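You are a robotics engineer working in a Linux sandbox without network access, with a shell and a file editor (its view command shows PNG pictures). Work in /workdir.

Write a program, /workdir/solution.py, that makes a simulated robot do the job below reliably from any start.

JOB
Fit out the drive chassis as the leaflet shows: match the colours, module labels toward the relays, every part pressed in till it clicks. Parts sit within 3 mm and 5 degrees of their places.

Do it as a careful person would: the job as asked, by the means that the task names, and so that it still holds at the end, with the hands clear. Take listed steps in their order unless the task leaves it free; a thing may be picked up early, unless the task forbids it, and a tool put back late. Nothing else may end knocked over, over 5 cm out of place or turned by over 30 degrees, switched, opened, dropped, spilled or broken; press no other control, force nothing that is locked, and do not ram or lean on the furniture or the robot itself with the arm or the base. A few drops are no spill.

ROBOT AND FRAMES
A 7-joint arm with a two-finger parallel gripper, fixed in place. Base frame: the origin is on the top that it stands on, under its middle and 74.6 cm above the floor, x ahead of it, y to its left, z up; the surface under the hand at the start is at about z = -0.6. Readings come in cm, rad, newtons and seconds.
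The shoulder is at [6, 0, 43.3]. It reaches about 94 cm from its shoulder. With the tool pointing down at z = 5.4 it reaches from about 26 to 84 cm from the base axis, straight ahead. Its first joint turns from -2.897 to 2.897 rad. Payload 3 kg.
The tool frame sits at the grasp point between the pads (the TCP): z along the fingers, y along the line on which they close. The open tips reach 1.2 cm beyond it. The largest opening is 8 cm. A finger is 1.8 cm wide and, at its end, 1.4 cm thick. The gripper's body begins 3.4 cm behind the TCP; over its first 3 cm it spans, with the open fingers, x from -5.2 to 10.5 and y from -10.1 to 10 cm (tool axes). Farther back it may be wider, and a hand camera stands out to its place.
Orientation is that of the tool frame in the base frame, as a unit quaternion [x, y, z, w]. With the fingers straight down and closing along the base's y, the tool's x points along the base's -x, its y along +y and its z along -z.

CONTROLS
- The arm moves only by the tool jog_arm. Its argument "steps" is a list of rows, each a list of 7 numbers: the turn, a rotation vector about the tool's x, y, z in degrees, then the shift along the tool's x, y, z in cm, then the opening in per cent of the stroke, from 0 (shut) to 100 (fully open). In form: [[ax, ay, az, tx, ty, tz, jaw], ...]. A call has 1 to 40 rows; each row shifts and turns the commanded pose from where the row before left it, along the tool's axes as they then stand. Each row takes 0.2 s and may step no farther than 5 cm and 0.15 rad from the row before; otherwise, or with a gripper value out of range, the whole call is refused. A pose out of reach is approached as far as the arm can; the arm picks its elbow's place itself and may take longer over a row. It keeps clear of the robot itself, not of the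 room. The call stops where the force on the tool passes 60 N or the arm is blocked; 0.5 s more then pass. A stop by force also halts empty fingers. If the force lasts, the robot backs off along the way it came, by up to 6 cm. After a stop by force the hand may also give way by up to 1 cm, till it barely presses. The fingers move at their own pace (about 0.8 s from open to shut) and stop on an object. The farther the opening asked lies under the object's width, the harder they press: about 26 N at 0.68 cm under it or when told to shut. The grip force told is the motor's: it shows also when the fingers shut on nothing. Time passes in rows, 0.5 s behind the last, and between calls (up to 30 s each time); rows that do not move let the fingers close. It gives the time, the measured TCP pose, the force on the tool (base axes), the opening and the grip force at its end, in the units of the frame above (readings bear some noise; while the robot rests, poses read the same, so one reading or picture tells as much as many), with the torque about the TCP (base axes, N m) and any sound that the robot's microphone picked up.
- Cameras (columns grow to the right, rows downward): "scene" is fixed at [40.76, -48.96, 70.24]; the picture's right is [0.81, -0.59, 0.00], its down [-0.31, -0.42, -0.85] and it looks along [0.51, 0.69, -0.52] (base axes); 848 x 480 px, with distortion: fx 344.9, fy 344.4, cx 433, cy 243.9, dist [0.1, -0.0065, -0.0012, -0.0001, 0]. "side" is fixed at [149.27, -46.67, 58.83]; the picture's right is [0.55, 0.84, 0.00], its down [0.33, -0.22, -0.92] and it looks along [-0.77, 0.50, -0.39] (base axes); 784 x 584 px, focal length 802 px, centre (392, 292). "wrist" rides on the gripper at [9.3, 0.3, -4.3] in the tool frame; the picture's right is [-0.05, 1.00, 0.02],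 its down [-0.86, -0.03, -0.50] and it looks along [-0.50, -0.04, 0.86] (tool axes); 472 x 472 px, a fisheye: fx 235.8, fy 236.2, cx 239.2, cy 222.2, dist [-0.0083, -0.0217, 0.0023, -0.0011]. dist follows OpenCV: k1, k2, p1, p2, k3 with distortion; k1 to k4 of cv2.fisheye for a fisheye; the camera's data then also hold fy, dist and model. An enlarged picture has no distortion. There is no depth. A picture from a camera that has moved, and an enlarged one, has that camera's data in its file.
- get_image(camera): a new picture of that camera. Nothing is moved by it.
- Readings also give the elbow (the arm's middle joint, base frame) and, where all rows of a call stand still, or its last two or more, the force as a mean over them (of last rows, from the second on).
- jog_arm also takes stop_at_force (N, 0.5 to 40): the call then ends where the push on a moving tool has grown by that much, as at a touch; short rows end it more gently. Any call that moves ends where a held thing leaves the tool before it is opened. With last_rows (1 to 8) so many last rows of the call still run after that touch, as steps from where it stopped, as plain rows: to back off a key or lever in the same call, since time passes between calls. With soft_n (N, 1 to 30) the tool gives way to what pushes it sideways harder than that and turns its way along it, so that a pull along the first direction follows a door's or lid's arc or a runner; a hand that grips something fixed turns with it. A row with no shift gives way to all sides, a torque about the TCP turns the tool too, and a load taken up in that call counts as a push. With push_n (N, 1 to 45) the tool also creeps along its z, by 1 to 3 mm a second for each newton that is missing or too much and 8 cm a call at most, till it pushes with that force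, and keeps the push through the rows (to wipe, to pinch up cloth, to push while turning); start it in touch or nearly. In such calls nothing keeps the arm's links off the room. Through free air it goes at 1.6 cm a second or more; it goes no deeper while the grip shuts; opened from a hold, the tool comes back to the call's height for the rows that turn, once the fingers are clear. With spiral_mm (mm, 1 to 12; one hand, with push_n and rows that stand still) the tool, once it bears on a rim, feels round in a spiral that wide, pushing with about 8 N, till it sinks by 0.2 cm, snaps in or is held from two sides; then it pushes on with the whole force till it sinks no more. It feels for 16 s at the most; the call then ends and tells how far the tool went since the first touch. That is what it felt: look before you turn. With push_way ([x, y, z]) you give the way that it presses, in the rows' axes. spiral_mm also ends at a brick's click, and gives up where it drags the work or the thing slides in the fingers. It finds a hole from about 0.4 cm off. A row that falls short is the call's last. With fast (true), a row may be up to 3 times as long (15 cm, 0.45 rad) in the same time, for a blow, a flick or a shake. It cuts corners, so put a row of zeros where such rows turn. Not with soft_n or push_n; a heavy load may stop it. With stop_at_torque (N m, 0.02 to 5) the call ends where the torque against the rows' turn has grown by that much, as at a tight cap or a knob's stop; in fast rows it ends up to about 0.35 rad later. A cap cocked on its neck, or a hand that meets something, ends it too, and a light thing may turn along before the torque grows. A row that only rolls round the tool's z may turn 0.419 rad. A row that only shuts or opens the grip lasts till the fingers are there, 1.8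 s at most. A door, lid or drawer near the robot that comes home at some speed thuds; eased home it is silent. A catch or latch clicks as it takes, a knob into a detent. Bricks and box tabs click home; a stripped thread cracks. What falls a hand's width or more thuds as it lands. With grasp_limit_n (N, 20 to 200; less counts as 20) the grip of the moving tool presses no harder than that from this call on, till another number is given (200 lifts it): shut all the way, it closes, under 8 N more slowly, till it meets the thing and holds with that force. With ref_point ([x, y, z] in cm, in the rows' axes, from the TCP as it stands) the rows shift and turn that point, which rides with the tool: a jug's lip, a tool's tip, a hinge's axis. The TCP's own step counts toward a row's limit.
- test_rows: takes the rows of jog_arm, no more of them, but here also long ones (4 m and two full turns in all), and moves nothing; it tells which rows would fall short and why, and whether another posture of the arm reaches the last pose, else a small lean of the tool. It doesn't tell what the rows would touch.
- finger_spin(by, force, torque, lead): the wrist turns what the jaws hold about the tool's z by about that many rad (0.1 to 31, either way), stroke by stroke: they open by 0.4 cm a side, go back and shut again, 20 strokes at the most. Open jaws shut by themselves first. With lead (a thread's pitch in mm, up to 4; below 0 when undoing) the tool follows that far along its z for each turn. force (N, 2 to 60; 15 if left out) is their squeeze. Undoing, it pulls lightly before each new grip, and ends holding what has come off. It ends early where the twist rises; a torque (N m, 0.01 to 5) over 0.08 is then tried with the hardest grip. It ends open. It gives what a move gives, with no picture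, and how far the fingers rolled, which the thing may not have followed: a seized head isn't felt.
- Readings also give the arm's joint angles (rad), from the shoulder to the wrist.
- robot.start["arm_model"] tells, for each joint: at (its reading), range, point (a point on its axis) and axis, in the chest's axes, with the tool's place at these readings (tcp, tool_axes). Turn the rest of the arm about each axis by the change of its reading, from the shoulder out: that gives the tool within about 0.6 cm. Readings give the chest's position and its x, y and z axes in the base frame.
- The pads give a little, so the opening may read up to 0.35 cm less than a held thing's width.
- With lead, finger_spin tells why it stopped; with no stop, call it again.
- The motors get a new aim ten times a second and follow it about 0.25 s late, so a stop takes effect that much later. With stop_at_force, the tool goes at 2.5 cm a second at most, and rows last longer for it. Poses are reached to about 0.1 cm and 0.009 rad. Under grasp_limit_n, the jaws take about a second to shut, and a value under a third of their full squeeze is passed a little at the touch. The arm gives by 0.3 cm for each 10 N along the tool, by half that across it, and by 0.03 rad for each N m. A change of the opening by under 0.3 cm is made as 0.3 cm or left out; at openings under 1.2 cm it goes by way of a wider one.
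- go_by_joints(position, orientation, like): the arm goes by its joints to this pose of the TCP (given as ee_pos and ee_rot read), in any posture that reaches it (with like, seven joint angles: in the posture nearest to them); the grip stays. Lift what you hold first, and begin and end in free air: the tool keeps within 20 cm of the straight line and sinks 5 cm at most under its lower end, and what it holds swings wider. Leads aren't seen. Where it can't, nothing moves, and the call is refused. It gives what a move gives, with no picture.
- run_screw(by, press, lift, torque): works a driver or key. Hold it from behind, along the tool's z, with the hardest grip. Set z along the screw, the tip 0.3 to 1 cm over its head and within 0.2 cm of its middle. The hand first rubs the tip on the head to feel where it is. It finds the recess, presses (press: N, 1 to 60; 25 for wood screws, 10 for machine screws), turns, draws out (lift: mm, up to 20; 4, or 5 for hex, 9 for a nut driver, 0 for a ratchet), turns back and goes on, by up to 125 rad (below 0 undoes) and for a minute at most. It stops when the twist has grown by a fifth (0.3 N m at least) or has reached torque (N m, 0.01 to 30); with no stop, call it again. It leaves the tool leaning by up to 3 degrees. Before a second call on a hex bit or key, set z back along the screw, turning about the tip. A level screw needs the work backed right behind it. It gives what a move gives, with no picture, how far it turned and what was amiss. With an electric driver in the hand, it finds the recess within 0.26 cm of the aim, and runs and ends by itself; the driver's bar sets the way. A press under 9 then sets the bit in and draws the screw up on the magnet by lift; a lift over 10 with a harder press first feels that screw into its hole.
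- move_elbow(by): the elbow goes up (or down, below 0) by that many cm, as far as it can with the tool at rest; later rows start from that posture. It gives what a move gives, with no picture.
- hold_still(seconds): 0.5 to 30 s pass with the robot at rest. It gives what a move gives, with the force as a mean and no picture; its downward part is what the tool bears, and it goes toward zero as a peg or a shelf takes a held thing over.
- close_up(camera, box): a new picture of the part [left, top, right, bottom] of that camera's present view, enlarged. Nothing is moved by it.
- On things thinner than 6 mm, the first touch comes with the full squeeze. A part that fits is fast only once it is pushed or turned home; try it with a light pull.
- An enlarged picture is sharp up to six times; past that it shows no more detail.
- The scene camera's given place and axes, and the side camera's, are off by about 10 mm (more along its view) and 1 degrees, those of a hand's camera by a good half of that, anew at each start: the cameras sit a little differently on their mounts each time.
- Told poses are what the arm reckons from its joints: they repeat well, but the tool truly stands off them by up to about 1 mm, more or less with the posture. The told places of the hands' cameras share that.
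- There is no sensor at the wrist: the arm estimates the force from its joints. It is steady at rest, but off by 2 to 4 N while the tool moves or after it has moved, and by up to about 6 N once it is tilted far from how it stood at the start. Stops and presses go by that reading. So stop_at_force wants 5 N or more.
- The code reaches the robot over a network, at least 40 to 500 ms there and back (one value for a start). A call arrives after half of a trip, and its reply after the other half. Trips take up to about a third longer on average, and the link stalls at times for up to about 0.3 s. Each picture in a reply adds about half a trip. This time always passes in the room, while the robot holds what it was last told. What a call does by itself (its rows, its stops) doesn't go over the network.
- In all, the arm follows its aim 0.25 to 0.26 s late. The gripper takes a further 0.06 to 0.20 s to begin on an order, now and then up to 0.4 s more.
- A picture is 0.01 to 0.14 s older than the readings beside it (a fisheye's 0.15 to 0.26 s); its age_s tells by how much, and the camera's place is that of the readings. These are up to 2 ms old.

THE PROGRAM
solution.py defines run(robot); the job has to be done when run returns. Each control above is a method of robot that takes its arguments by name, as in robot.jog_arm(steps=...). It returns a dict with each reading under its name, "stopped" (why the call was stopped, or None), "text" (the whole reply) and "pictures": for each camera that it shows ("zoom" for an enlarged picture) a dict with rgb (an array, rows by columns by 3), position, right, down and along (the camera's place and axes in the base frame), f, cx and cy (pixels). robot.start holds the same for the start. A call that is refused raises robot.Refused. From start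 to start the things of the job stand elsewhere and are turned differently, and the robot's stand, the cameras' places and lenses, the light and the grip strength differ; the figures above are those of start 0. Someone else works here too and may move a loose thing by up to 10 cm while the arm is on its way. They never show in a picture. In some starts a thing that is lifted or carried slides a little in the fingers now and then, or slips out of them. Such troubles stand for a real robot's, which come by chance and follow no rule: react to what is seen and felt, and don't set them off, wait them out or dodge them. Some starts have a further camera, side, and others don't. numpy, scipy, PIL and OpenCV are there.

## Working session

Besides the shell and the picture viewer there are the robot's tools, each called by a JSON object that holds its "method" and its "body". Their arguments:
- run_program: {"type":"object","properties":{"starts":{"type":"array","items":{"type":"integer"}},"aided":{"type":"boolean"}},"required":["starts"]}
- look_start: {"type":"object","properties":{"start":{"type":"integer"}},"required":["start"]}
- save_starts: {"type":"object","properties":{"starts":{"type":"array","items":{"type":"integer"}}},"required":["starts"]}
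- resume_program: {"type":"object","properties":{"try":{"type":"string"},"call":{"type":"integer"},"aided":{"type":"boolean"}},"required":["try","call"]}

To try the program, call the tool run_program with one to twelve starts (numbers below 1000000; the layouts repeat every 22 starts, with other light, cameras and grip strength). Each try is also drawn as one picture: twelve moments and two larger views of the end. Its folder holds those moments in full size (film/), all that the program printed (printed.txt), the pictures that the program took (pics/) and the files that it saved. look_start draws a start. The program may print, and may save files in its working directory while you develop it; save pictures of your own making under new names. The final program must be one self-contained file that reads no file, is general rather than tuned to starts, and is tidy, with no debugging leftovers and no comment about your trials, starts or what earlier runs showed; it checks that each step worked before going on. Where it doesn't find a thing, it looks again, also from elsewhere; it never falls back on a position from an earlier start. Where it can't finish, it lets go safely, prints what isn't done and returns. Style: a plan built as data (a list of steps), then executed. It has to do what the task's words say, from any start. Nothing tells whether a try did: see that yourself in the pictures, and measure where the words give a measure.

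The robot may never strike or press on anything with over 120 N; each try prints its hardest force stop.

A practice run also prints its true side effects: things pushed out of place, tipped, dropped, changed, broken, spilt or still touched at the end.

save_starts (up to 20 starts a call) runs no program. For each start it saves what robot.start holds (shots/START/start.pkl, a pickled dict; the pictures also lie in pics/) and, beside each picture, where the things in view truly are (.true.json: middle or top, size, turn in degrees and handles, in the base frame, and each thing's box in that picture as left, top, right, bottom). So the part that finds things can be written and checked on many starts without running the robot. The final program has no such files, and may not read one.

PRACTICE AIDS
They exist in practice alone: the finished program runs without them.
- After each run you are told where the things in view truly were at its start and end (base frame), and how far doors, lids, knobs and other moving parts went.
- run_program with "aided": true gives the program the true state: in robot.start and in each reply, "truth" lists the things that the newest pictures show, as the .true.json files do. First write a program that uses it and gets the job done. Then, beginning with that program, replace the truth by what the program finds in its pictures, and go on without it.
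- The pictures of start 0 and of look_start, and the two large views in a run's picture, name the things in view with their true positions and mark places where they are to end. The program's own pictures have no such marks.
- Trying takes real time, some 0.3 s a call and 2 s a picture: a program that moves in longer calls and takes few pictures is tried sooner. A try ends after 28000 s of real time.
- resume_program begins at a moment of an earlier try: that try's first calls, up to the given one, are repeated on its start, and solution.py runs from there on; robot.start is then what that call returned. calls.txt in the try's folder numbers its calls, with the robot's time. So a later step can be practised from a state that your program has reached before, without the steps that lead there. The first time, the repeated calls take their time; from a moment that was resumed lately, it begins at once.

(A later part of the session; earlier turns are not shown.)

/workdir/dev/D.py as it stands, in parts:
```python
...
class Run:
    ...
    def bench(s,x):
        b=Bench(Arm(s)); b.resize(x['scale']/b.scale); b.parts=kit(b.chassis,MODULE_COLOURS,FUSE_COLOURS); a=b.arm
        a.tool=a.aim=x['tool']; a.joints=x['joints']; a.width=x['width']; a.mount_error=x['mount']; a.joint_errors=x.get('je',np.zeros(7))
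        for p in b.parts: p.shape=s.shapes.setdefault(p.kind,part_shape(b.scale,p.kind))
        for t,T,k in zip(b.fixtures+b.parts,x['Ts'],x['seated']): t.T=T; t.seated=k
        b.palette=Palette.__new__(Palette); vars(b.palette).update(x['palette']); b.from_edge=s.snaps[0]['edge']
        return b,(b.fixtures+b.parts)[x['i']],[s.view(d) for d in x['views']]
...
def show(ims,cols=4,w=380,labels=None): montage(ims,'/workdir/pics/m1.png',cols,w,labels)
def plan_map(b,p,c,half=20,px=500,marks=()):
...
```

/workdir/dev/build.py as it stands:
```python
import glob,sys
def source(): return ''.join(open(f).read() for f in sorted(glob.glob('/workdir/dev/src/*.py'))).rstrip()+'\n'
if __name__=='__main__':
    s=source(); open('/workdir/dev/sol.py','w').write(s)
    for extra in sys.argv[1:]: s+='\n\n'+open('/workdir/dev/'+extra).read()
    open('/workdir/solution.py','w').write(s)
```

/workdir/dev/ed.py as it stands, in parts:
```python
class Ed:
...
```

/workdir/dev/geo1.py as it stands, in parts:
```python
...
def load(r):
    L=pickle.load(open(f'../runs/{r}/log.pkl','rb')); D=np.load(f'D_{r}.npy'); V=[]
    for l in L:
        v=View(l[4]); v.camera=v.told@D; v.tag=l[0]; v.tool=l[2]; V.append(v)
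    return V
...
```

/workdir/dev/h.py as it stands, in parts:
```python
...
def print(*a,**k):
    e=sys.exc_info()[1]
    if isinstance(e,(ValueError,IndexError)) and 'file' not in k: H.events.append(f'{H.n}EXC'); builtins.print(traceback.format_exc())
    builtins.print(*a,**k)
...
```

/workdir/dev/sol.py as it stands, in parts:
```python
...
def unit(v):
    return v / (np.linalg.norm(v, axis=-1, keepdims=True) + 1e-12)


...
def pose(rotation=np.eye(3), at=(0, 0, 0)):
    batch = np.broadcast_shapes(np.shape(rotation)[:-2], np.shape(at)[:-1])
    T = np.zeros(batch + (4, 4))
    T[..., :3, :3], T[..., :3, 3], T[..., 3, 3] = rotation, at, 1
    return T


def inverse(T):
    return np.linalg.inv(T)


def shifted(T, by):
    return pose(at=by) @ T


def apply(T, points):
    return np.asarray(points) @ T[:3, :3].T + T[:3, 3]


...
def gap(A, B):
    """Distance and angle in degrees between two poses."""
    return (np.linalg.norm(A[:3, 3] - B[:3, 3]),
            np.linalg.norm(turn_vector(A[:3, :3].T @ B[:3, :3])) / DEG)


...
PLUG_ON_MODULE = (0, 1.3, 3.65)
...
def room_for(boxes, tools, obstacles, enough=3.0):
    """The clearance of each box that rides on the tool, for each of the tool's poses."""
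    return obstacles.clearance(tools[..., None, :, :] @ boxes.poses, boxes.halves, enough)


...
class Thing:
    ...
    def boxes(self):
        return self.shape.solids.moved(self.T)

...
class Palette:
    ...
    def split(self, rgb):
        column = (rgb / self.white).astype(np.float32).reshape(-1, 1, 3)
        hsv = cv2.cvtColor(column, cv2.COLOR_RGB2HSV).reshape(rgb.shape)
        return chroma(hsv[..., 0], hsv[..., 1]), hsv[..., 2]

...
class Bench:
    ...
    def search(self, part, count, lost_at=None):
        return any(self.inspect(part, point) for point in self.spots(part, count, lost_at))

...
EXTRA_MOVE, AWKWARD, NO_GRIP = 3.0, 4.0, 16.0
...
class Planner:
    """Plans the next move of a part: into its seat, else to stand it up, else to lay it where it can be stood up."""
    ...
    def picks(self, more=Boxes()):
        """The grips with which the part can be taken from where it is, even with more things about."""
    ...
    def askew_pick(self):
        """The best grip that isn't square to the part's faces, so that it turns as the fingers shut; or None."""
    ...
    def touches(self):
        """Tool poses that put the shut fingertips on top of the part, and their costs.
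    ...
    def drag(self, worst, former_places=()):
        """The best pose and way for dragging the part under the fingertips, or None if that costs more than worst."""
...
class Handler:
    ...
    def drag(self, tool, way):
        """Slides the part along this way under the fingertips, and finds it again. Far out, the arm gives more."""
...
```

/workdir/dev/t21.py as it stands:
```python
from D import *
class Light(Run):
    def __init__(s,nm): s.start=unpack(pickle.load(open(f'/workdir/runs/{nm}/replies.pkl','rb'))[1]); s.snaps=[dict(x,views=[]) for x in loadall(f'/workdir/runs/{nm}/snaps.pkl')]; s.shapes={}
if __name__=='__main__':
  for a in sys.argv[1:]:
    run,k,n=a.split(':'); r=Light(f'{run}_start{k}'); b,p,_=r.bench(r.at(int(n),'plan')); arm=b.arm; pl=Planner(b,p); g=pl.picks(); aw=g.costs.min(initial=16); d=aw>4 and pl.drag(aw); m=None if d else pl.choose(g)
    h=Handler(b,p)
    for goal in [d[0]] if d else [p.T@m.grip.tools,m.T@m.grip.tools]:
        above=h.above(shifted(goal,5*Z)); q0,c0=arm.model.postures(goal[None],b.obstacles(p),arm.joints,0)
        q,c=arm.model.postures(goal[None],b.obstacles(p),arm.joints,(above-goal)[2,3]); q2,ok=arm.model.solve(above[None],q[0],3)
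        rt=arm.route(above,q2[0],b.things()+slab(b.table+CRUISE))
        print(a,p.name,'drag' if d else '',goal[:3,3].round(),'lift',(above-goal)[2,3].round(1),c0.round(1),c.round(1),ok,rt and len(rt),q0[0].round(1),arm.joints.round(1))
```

View /workdir/pics/m1.png

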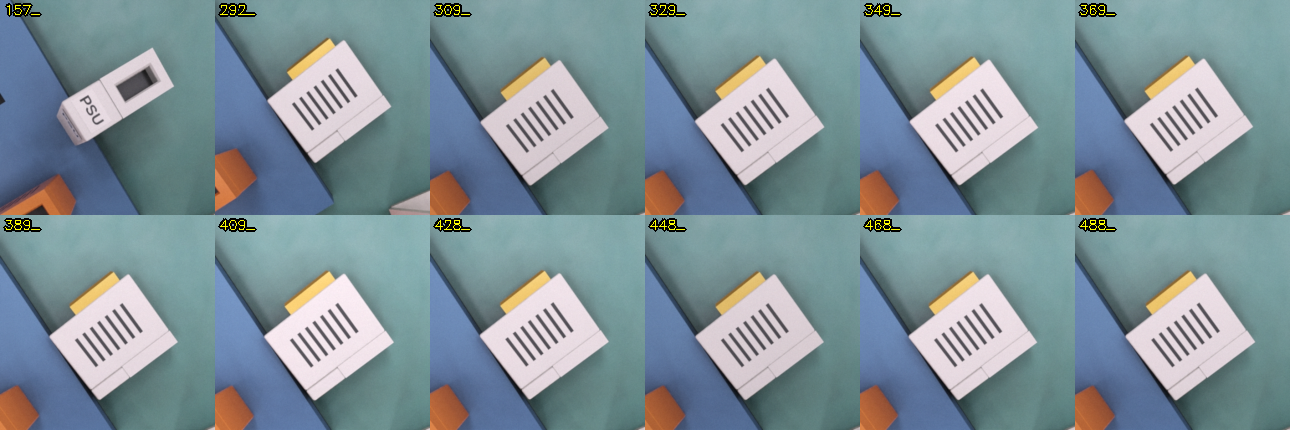

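```bash
cd /workdir/dev && export OMP_NUM_THREADS=1 OPENBLAS_NUM_THREADS=1 && cat > a25.py <<'EOF'
# snaps: force before, jump, stop
import sys,re,glob,numpy as np
rows=[]
for f in sorted(glob.glob('/workdir/runs/0*_start*/log.txt')):
    if not sys.argv[1]<=f.split('/')[3][:3]<=sys.argv[2]: continue
    prev=None; name='?'
    for l in open(f):
        if 'PLAN' in l: name=[k for k in('module','plug','relay','fuse','battery') if k in l][0][0]
        m=re.search(r'\[(\d+)\] +\. jog (\d+) (\d+ )?\[(.*?)\] F \[(.*?)\] w ([\d.]+) (\d+)',l)
        if m:
            cur=np.array((m[4]+' '+m[5]).split(),float)
            if 'snap' in l and prev is not None:
                s=re.search(r'limit at (\d+)',l)
                rows.append((prev[5],prev[2]-cur[2],np.hypot(*(prev-cur)[:2]),np.hypot(*prev[3:5]),int(m[7]),int(s[1]) if s else 0,name,f.split('/')[3][1:3]+':'+f.split('/')[3][-3:]))
            prev=cur
A=np.array([r[:6] for r in rows]); K=np.array([r[6] for r in rows]); print(len(A))
for lo,hi in ((0,20),(20,25),(25,29),(29,33),(33,37),(37,60)):
    s=(A[:,0]>=lo)&(A[:,0]<hi); print(lo,hi,' '.join(f'{k}:{(s&(K==k)).sum()}/{(s&(K==k)&(A[:,5]>0)).sum()}/{(s&(K==k)&(A[:,5]>62)).sum()} d{np.median(A[s&(K==k),1]) if (s&(K==k)).any() else 0:.2f}' for k in 'mprfb'))
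for r in sorted(rows,key=lambda r:-r[5]):
    if r[5]>62: print('F%.0f d%.2f side%.2f Fs%.0f g%d STOP%d %s %s'%r)
print(sorted(A[A[:,5]>0,5].astype(int).tolist()))
EOF
python3 a25.py 020 031
cat > t45.py <<'EOF'
from t21 import *
import json,time
r=Light('027_start239'); x=[s for s in r.snaps if s['label']=='plan' and s['i']==4][0]; b,p,_=r.bench(x); print(x['n'],p.T[:3,3])
j=json.load(open('/workdir/runs/030_start261/pics/309_zoom.json')); n=cv2.imread('/workdir/runs/030_start261/pics/309_zoom.png').shape[1]/215
def G(u,v,z):
    d=np.array(j['along'])+(u*n-j['cx'])/j['f']*np.array(j['right'])+(v*n-j['cy'])/j['f']*np.array(j['down']); o=np.array(j['position']); return o+d*(z-o[2])/d[2]
z=b.table+2.5; c=np.array([G(*q,z) for q in ((51,125),(130,60),(178,127),(98,184))]); mid=c.mean(0); print(c,mid)
tray=b.trays[0]; print('in tray',apply(inverse(tray.T),c)[:,:2],tray.shape.high)
zax=unit(c[2]+c[3]-c[0]-c[1]); yax=unit(c[1]+c[2]-c[0]-c[3])*np.sign(PLUG_ON_MODULE[1]); xax=unit(np.cross(yax,zax)); yax=np.cross(zax,xax)
p.T=pose(np.column_stack([xax,yax,zax]),(*mid[:2],b.table+p.shape.high[0])); p.T=shifted(p.T,-(p.shape.solids.poses[0,2,3])*zax)
out=unit(c[1]-c[0]); g=room_for(p.shape.solids,p.T,tray.boxes()).min(); p.T=shifted(p.T,(0.1-g)*out); print('gap was',g)
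if __name__=='__main__':
  loose=sorted([q for q in b.parts if q is not p],key=lambda q:gap(q.T,p.T)[0])
  for k in (0,1,2,13):
    t=time.time(); pl=Planner(b,p,without=loose[:k]); d1=pl.drag(NO_GRIP); d2=pl.drag(np.inf)
    print(k,loose[k-1].name,round(gap(loose[k-1].T,p.T)[0]),len(pl.picks().costs),d1 and d1[1],d2 and d2[1],pl.askew_pick() is not None,np.isfinite(pl.touches()[1]).sum(),round(time.time()-t))
  show([plan_map(b,p,np.array([70,38]),24,420)],1,420)
EOF
python3 t45.py
```

```text
972
0 20 m:164/0/0 d0.24 p:133/1/0 d0.36 r:57/0/0 d0.25 f:98/0/0 d0.27 b:47/0/0 d0.19
20 25 m:44/0/0 d0.31 p:46/2/0 d0.42 r:39/1/0 d0.30 f:17/0/0 d0.36 b:7/0/0 d0.09
25 29 m:19/0/0 d0.44 p:26/1/0 d0.42 r:34/1/0 d0.37 f:2/0/0 d0.35 b:5/0/0 d0.14
29 33 m:29/0/0 d0.45 p:32/7/5 d0.42 r:34/0/0 d0.43 f:8/0/0 d0.43 b:5/0/0 d0.36
33 37 m:18/0/0 d0.47 p:29/5/3 d0.40 r:33/4/3 d0.39 f:5/2/1 d0.43 b:2/0/0 d0.07
37 60 m:5/0/0 d0.54 p:8/2/0 d0.47 r:8/1/1 d0.42 f:6/2/2 d0.47 b:3/1/1 d0.41
F43 d0.42 side0.10 Fs1 g23 STOP104 b 24:210
F39 d0.41 side0.28 Fs6 g52 STOP102 f 31:257
F30 d0.39 side0.03 Fs2 g25 STOP91 p 31:255
F30 d0.35 side0.05 Fs2 g48 STOP85 p 24:198
F49 d0.75 side0.36 Fs2 g23 STOP82 f 24:213
F34 d0.32 side0.09 Fs1 g35 STOP77 p 20:175
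F32 d0.38 side0.03 Fs4 g25 STOP76 p 31:257
F35 d0.34 side0.06 Fs2 g21 STOP74 r 20:166
F36 d0.34 side0.06 Fs4 g40 STOP74 p 26:221
F36 d0.38 side0.08 Fs2 g22 STOP72 f 26:215
F32 d0.34 side0.02 Fs4 g24 STOP70 p 23:191
F39 d0.32 side0.03 Fs0 g43 STOP69 r 24:192
F34 d0.35 side0.02 Fs3 g22 STOP69 r 24:197
F30 d0.43 side0.02 Fs5 g25 STOP66 p 23:182
F34 d0.39 side0.06 Fs4 g22 STOP66 r 24:196
F36 d0.55 side0.08 Fs7 g22 STOP64 p 24:209
[60, 60, 60, 60, 60, 60, 60, 60, 60, 60, 60, 60, 61, 62, 64, 66, 66, 69, 69, 70, 72, 74, 74, 76, 77, 82, 85, 91, 102, 104]
221 [80.39  43.023  3.227]
[[78.098 43.41   2.225]
 [83.905 40.986  2.225]
 [81.88  36.335  2.225]
 [76.182 39.008  2.225]] [80.016 39.935  2.225]
in tray [[ 1.141 12.6  ]
 [ 0.375 18.846]
 [ 5.419 19.386]
 [ 5.914 13.112]] [ 9.694 12.603  1.939]
gap was 0.07104984068255603
0 blue fuse 62 0 None None False 0 5
1 orange module 10 0 None None True 6 6
2 teal module 22 0 None None True 6 6
13 blue fuse 62 0 None None True 6 5
```

View /workdir/pics/m1.png

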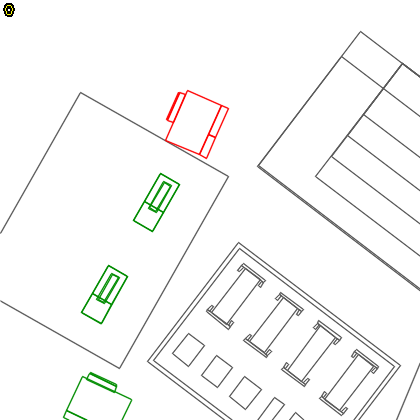

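```bash
cd /workdir/dev && export OMP_NUM_THREADS=1 OPENBLAS_NUM_THREADS=1 && cat > e1.py <<'EOF'
from ed import *
e=Ed('80')
e.r('''    def blocker(self):
        """The nearest loose part without which this one could be taken, at once or after a drag; or None."""
''','''    def movable(self):
        """Whether there is any means at all of shifting the part."""
        return bool(self.askew_pick() or self.drag(np.inf))

    def blocker(self):
        """The nearest loose part without which this one could be taken, or at least shifted; or None."""
''')
e.r('''        for gone in [[other] for other in loose] + [loose] * (len(loose) > 1):
''','''        trapped = loose and not self.movable()
        for gone in [[other] for other in loose] + [loose] * (len(loose) > 1):
''')
e.r('if len(freed.picks().costs) or freed.drag(NO_GRIP):','if len(freed.picks().costs) or freed.drag(NO_GRIP) or trapped and freed.movable():')
EOF
python3 e1.py && python3 build.py && python3 - <<'EOF'
from t45 import *
T0=p.T
for d in (-3,0,1.5):
  for o in (0,1.5):
    p.T=shifted(T0,d*zax+o*out); pl=Planner(b,p); k=pl.blocker(); print(d,o,p.T[:2,3],pl.movable(),k and k.name,Planner(b,p,without=b.parts).movable())
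EOF
cp final_028.py ../solution.py; sed -n 1,9p src/20_shapes.py; sed -n '/^def part_shape/,/^def hand_boxes/p' src/20_shapes.py; grep -n "FOOT_LENGTH =" src/*.py
```

```text
221 [80.39  43.023  3.227]
[[78.098 43.41   2.225]
 [83.905 40.986  2.225]
 [81.88  36.335  2.225]
 [76.182 39.008  2.225]] [80.016 39.935  2.225]
in tray [[ 1.141 12.6  ]
 [ 0.375 18.846]
 [ 5.419 19.386]
 [ 5.914 13.112]] [ 9.694 12.603  1.939]
gap was 0.07104984068255603
-3 0 [81.24  42.674] False None False
-3 1.5 [82.625 42.097] False None False
0 0 [80.043 39.924] False orange module True
0 1.5 [81.427 39.346] False None False
1.5 0 [79.444 38.548] True None True
1.5 1.5 [80.829 37.97 ] False None False
# ---------------------------------------------------------------- the things of the job

BOARD_TOP, TRAY_TOP = 1.6, 2.0
MODULE_X, MODULE_Y = (-8.4, -2.8, 2.8, 8.4), 3.6
RELAY_X, FUSE_X, BATTERY_X, FRONT_Y = (-9.0, -4.8, -0.6), (3.2, 6.2), 9.6, -4.8
PLUG_ON_MODULE = (0, 1.3, 3.65)
MODULE_FOOT_Y, FUSE_SHOULDER = 0.8, 0.6
FOOT_LENGTH = {"module": 0.9, "plug": 0.8, "relay": 0.8, "fuse": 1.0, "battery": 1.1}
SLOPE_WHEN_LYING = {"fuse": 0.075, "relay": -0.017}
def part_shape(scale, kind):
    """Parts stand with z up, their thin side along x and a module's label toward -y."""
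    shape = Shape(scale, 0.3 if kind == "module" else 0.15)

    def foot(width, y, low, high, paint):
        shape.box(width, y, (low + 0.18, high), paint, joined=[Z])
        shape.box(width - 0.2, (y[0] + 0.1, y[1] - 0.1), (low, low + 0.18), paint, joined=[Z])

    if kind == "module":
        shape.box(2.6, 6.4, (-2.2, 2.2), "body", 0.13, joined=[Z])
        shape.box(2.6, (-3.2, -0.6), (2.2, 3.1), "body", 0.13, joined=[-Z, Y])
        shape.box(2.6, (-0.6, 3.2), (2.2, 3.1), "body", joined=[-Z, -Y])
        foot(1.0, span(MODULE_FOOT_Y, 3.6), -3.1, -2.2, "metal")
        shape.patch(1.26, span(1.3, 2.66), level(3.1), paint="mixed")
        shape.patch(2.1, (-2.7, -1.3), level(3.1), paint="mixed")
        shape.patch(2.1, level(-3.2), (0.75, 2.13), -Y, "mixed")
        for side, vent in itertools.product((-1, 1), range(-3, 4)):
            shape.patch(level(side * 1.31), span(0.6 * vent - 0.09, 0.22), (-1.0, 1.2), side * X, "mixed")
    elif kind == "plug":
        shape.box(1.6, 3.2, (-0.55, 1.35), "body", 0.12)
        foot(1.0, (-1.2, 1.2), -1.35, -0.55, "black")
    elif kind == "relay":
        shape.box(2.1, 2.7, (-0.7, 2.08), "body", 0.13, joined=[-Z])
        shape.box(2.2, 2.8, (-1.3, -0.7), "black", 0.1)
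        foot(1.4, (-1.0, 1.0), -2.1, -1.3, "metal")
        shape.patch(0.82, 0.82, level(2.11), paint="mixed")
    elif kind == "fuse":
        shape.box(0.9, 2.9, (-0.6, 1.2), "body", 0.1, joined=[Z])
        shape.box(1.2, 3.0, (1.2, 1.6), "body", 0.1)
        foot(0.4, (-1.2, 1.2), -1.6, -0.6, "metal")
    else:
        for x, y, low in ((1.25, 1.25, -0.5), (1.25, 1.25, -1.68), (1.68, 0.6, -1.68), (0.6, 1.68, -1.68)):
            shape.solid(x, y, (low, 1.7))
        shape.ring(0, 0, 1.54, 0.84, Z, 2.94, "body")
        shape.ring(0, 0, -1.4, 0.84, 0 * Z)
        shape.ring(0, 0, -1.68, 0.75, -Z)
        shape.ring(0, 0, 1.7, 0.28)
        for end in (Z, -Z):
            shape.coat(scale * (1.6 * end + 0.45 * np.array([X, -X, Y, -Y])), end, "metal")
    return shape.done()


@cache
def hand_boxes(opening):
src/20_shapes.py:8:FOOT_LENGTH = {"module": 0.9, "plug": 0.8, "relay": 0.8, "fuse": 1.0, "battery": 1.1}
```

```bash
cd /workdir/dev && diff -r src_028 src | head -30; cmp final_028.py ../solution.py && echo "solution.py = final_028"; for r in ../runs/0{2,3}*_start*; do n=${r##*start}; if [ $((n%22)) = 19 ] && [ -f $r/log.txt ]; then echo "== ${r##*/}"; grep -E '(INSPECT|DRAG|PLAN) (white|orange) module|SETBACK' $r/log.txt | head -9 | sed 's/  */ /g' | cut -c1-150; fi; done
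```

```text
diff -r src_028/80_planning.py src/80_planning.py
395a396,399
>     def movable(self):
>         """Whether there is any means at all of shifting the part."""
>         return bool(self.askew_pick() or self.drag(np.inf))
> 
397c401
<         """The nearest loose part without which this one could be taken, at once or after a drag; or None."""
---
>         """The nearest loose part without which this one could be taken, or at least shifted; or None."""
402a407
>         trapped = loose and not self.movable()
405c410
<             if len(freed.picks().costs) or freed.drag(NO_GRIP):
---
>             if len(freed.picks().costs) or freed.drag(NO_GRIP) or trapped and freed.movable():
solution.py = final_028
== 020_start173
[83] INSPECT orange module [71. 43.5 3.54] 0.98 [70.8 44.2 3.76] up[ 0. -0. 1.]
[151] INSPECT white module [79.5 42.5 3.54] 0.89 [80.57 42.88 3.15] up[-0.01 -0.23 0.97]
[235] DRAG white module 16.0 None
[235] PLAN white module NONE 358
[235] DRAG white module 16.0 None
[235] DRAG white module inf ('[79.1 42.86 8.03] up[-0.64 0. -0.77]', array([-4.5 , -7.79, 0. ]))
[266] INSPECT white module [77.97 38.61 2.19] 0.94 [79.45 39.9 1.93] up[-0.94 -0.34 -0.01]
[266] DRAG white module 16.0 None
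[266] PLAN white module NONE 392
== 021_start173
[1] SETBACK it slipped out
== 023_start195
[78] INSPECT orange module [71. 43.5 3.56] 0.99 [70.82 44.21 3.8 ] up[0. 0. 1.]
[144] INSPECT white module [81. 43.5 1.16] 0.84 [80.27 43.08 3.26] up[-0. -0.27 0.96]
[225] DRAG white module 16.0 None
[225] PLAN white module NONE 380
[225] DRAG white module 16.0 None
[225] DRAG white module inf ('[78.8 43.05 8.22] up[-0.64 0. -0.77]', array([-4.5 , -7.79, 0. ]))
[265] INSPECT white module [77.77 38.85 1.76] 0.93 [79.68 40.46 1.96] up[-0.94 -0.33 0. ]
[265] DRAG white module 16.0 None
[265] PLAN white module NONE 418
== 024_start217
[85] INSPECT orange module [71. 43.5 3.5] 0.98 [70.89 44.12 3.72] up[ 0. -0. 1.]
[153] INSPECT white module [81. 43.5 1.1] 0.86 [80.34 42.94 3.2 ] up[ 0. -0.27 0.96]
[225] DRAG white module 16.0 None
[225] PLAN white module NONE 454
[225] DRAG white module 16.0 None
[225] DRAG white module inf ('[79.02 41.64 8.12] up[-0.64 0. -0.77]', array([-4.5 , -7.79, 0. ]))
[262] INSPECT white module [78.57 40.13 2.13] 0.92 [80.23 41.07 1.95] up[-0.95 -0.31 0.05]
[262] DRAG white module 16.0 None
[262] PLAN white module NONE 506
== 026_start239
[78] INSPECT orange module [71. 43.5 3.55] 0.99 [70.87 44.16 3.78] up[0. 0. 1.]
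[140] INSPECT white module [79.5 42.5 3.55] 0.92 [80.34 43.02 3.29] up[ 0. -0.27 0.96]
[222] DRAG white module 16.0 None
[222] PLAN white module NONE 383
[222] DRAG white module 16.0 None
[222] DRAG white module inf ('[79.27 42.07 8.46] up[-0.63 -0.21 -0.75]', array([-4.5 , -7.79, 0. ]))
[256] INSPECT white module [78.75 40.11 2.35] 0.95 [78.74 40.24 2.11] up[-0.92 -0.38 0.02]
[256] DRAG white module 16.0 None
[256] PLAN white module NONE 428
== 027_start217
[87] INSPECT orange module [71. 43.5 3.5] 0.99 [70.85 44.16 3.79] up[-0. -0. 1.]
[151] INSPECT white module [81. 43.5 1.1] 0.87 [80.34 42.97 3.21] up[-0. -0.27 0.96]
[231] DRAG white module 16.0 None
[231] PLAN white module NONE 303
[231] DRAG white module 16.0 None
[231] DRAG white module inf ('[79.27 42.02 8.37] up[-0.63 -0.21 -0.75]', array([-4.5 , -7.79, 0. ]))
[268] INSPECT white module [78.68 40.03 2.1 ] 0.91 [80.18 40.69 1.93] up[-0.94 -0.33 0. ]
[268] DRAG white module 16.0 None
[268] PLAN white module NONE 351
== 027_start239
[78] INSPECT orange module [71. 43.5 3.56] 0.98 [70.88 44.16 3.75] up[ 0. -0. 1.]
[134] INSPECT white module [79.5 42.5 3.56] 0.95 [80.39 43.02 3.23] up[-0. -0.27 0.96]
[221] DRAG white module 16.0 None
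[221] PLAN white module NONE 297
[221] DRAG white module 16.0 ('[79.07 42.06 8.38] up[-0.63 -0.21 -0.75]', array([-3.59, -9.87, 0. ]))
[221] PLAN orange module y-14/-15 o1.6 w6.20>stand:7 tcp[0.36 0. 1.09] to[39. 41.5 2.73] 302
[247] DRAG white module 16.0 ('[79.07 42.06 8.38] up[-0.63 -0.21 -0.75]', array([-3.59, -9.87, 0. ]))
[282] INSPECT white module [79.16 39.76 2. ] 0.97 [79.46 40.96 2.06] up[-0.93 -0.37 0. ]
[282] DRAG white module 16.0 ('[78.56 40.56 5.25] up[-0.33 0.21 -0.92]', array([-9., 0., 0.]))
== 031_start261
[85] INSPECT orange module [46.5 1.5 3.53] 0.98 [47.38 1.47 3.94] up[ 0. -0. 1.]
[139] INSPECT white module [40. -3.5 3.53] 0.91 [39.43 -3.77 3.47] up[-0.01 -0.3 0.95]
[221] PLAN white module x-10/+7 o1.6 w2.60>seat:2 tcp[0. 0.77 1.11] to[51.02 13.8 4.49] 294
[256] PLAN orange module x+0/+0 o1.6 w2.60>seat:1 tcp[0. 0.81 1.92] to[50.19 19.34 4.51] 347
```

```bash
cd /workdir/dev && export OMP_NUM_THREADS=1 OPENBLAS_NUM_THREADS=1 && python3 build.py && python3 lint.py | tr '\n' ' ' && rm -rf src_032 && cp -r src src_032 && cp ../solution.py final_032.py; grep -c -i -E "truth|pickle|open\(" ../solution.py
```

```text
once: ['__add__', 'run'] undefined set() src/10_geometry.py [] src/20_shapes.py [] src/30_view.py [] src/40_arm.py [] src/50_fixtures.py [] src/60_parts.py [] src/70_scene.py [] src/80_planning.py [] src/85_handling.py [] src/90_job.py [] 0
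```

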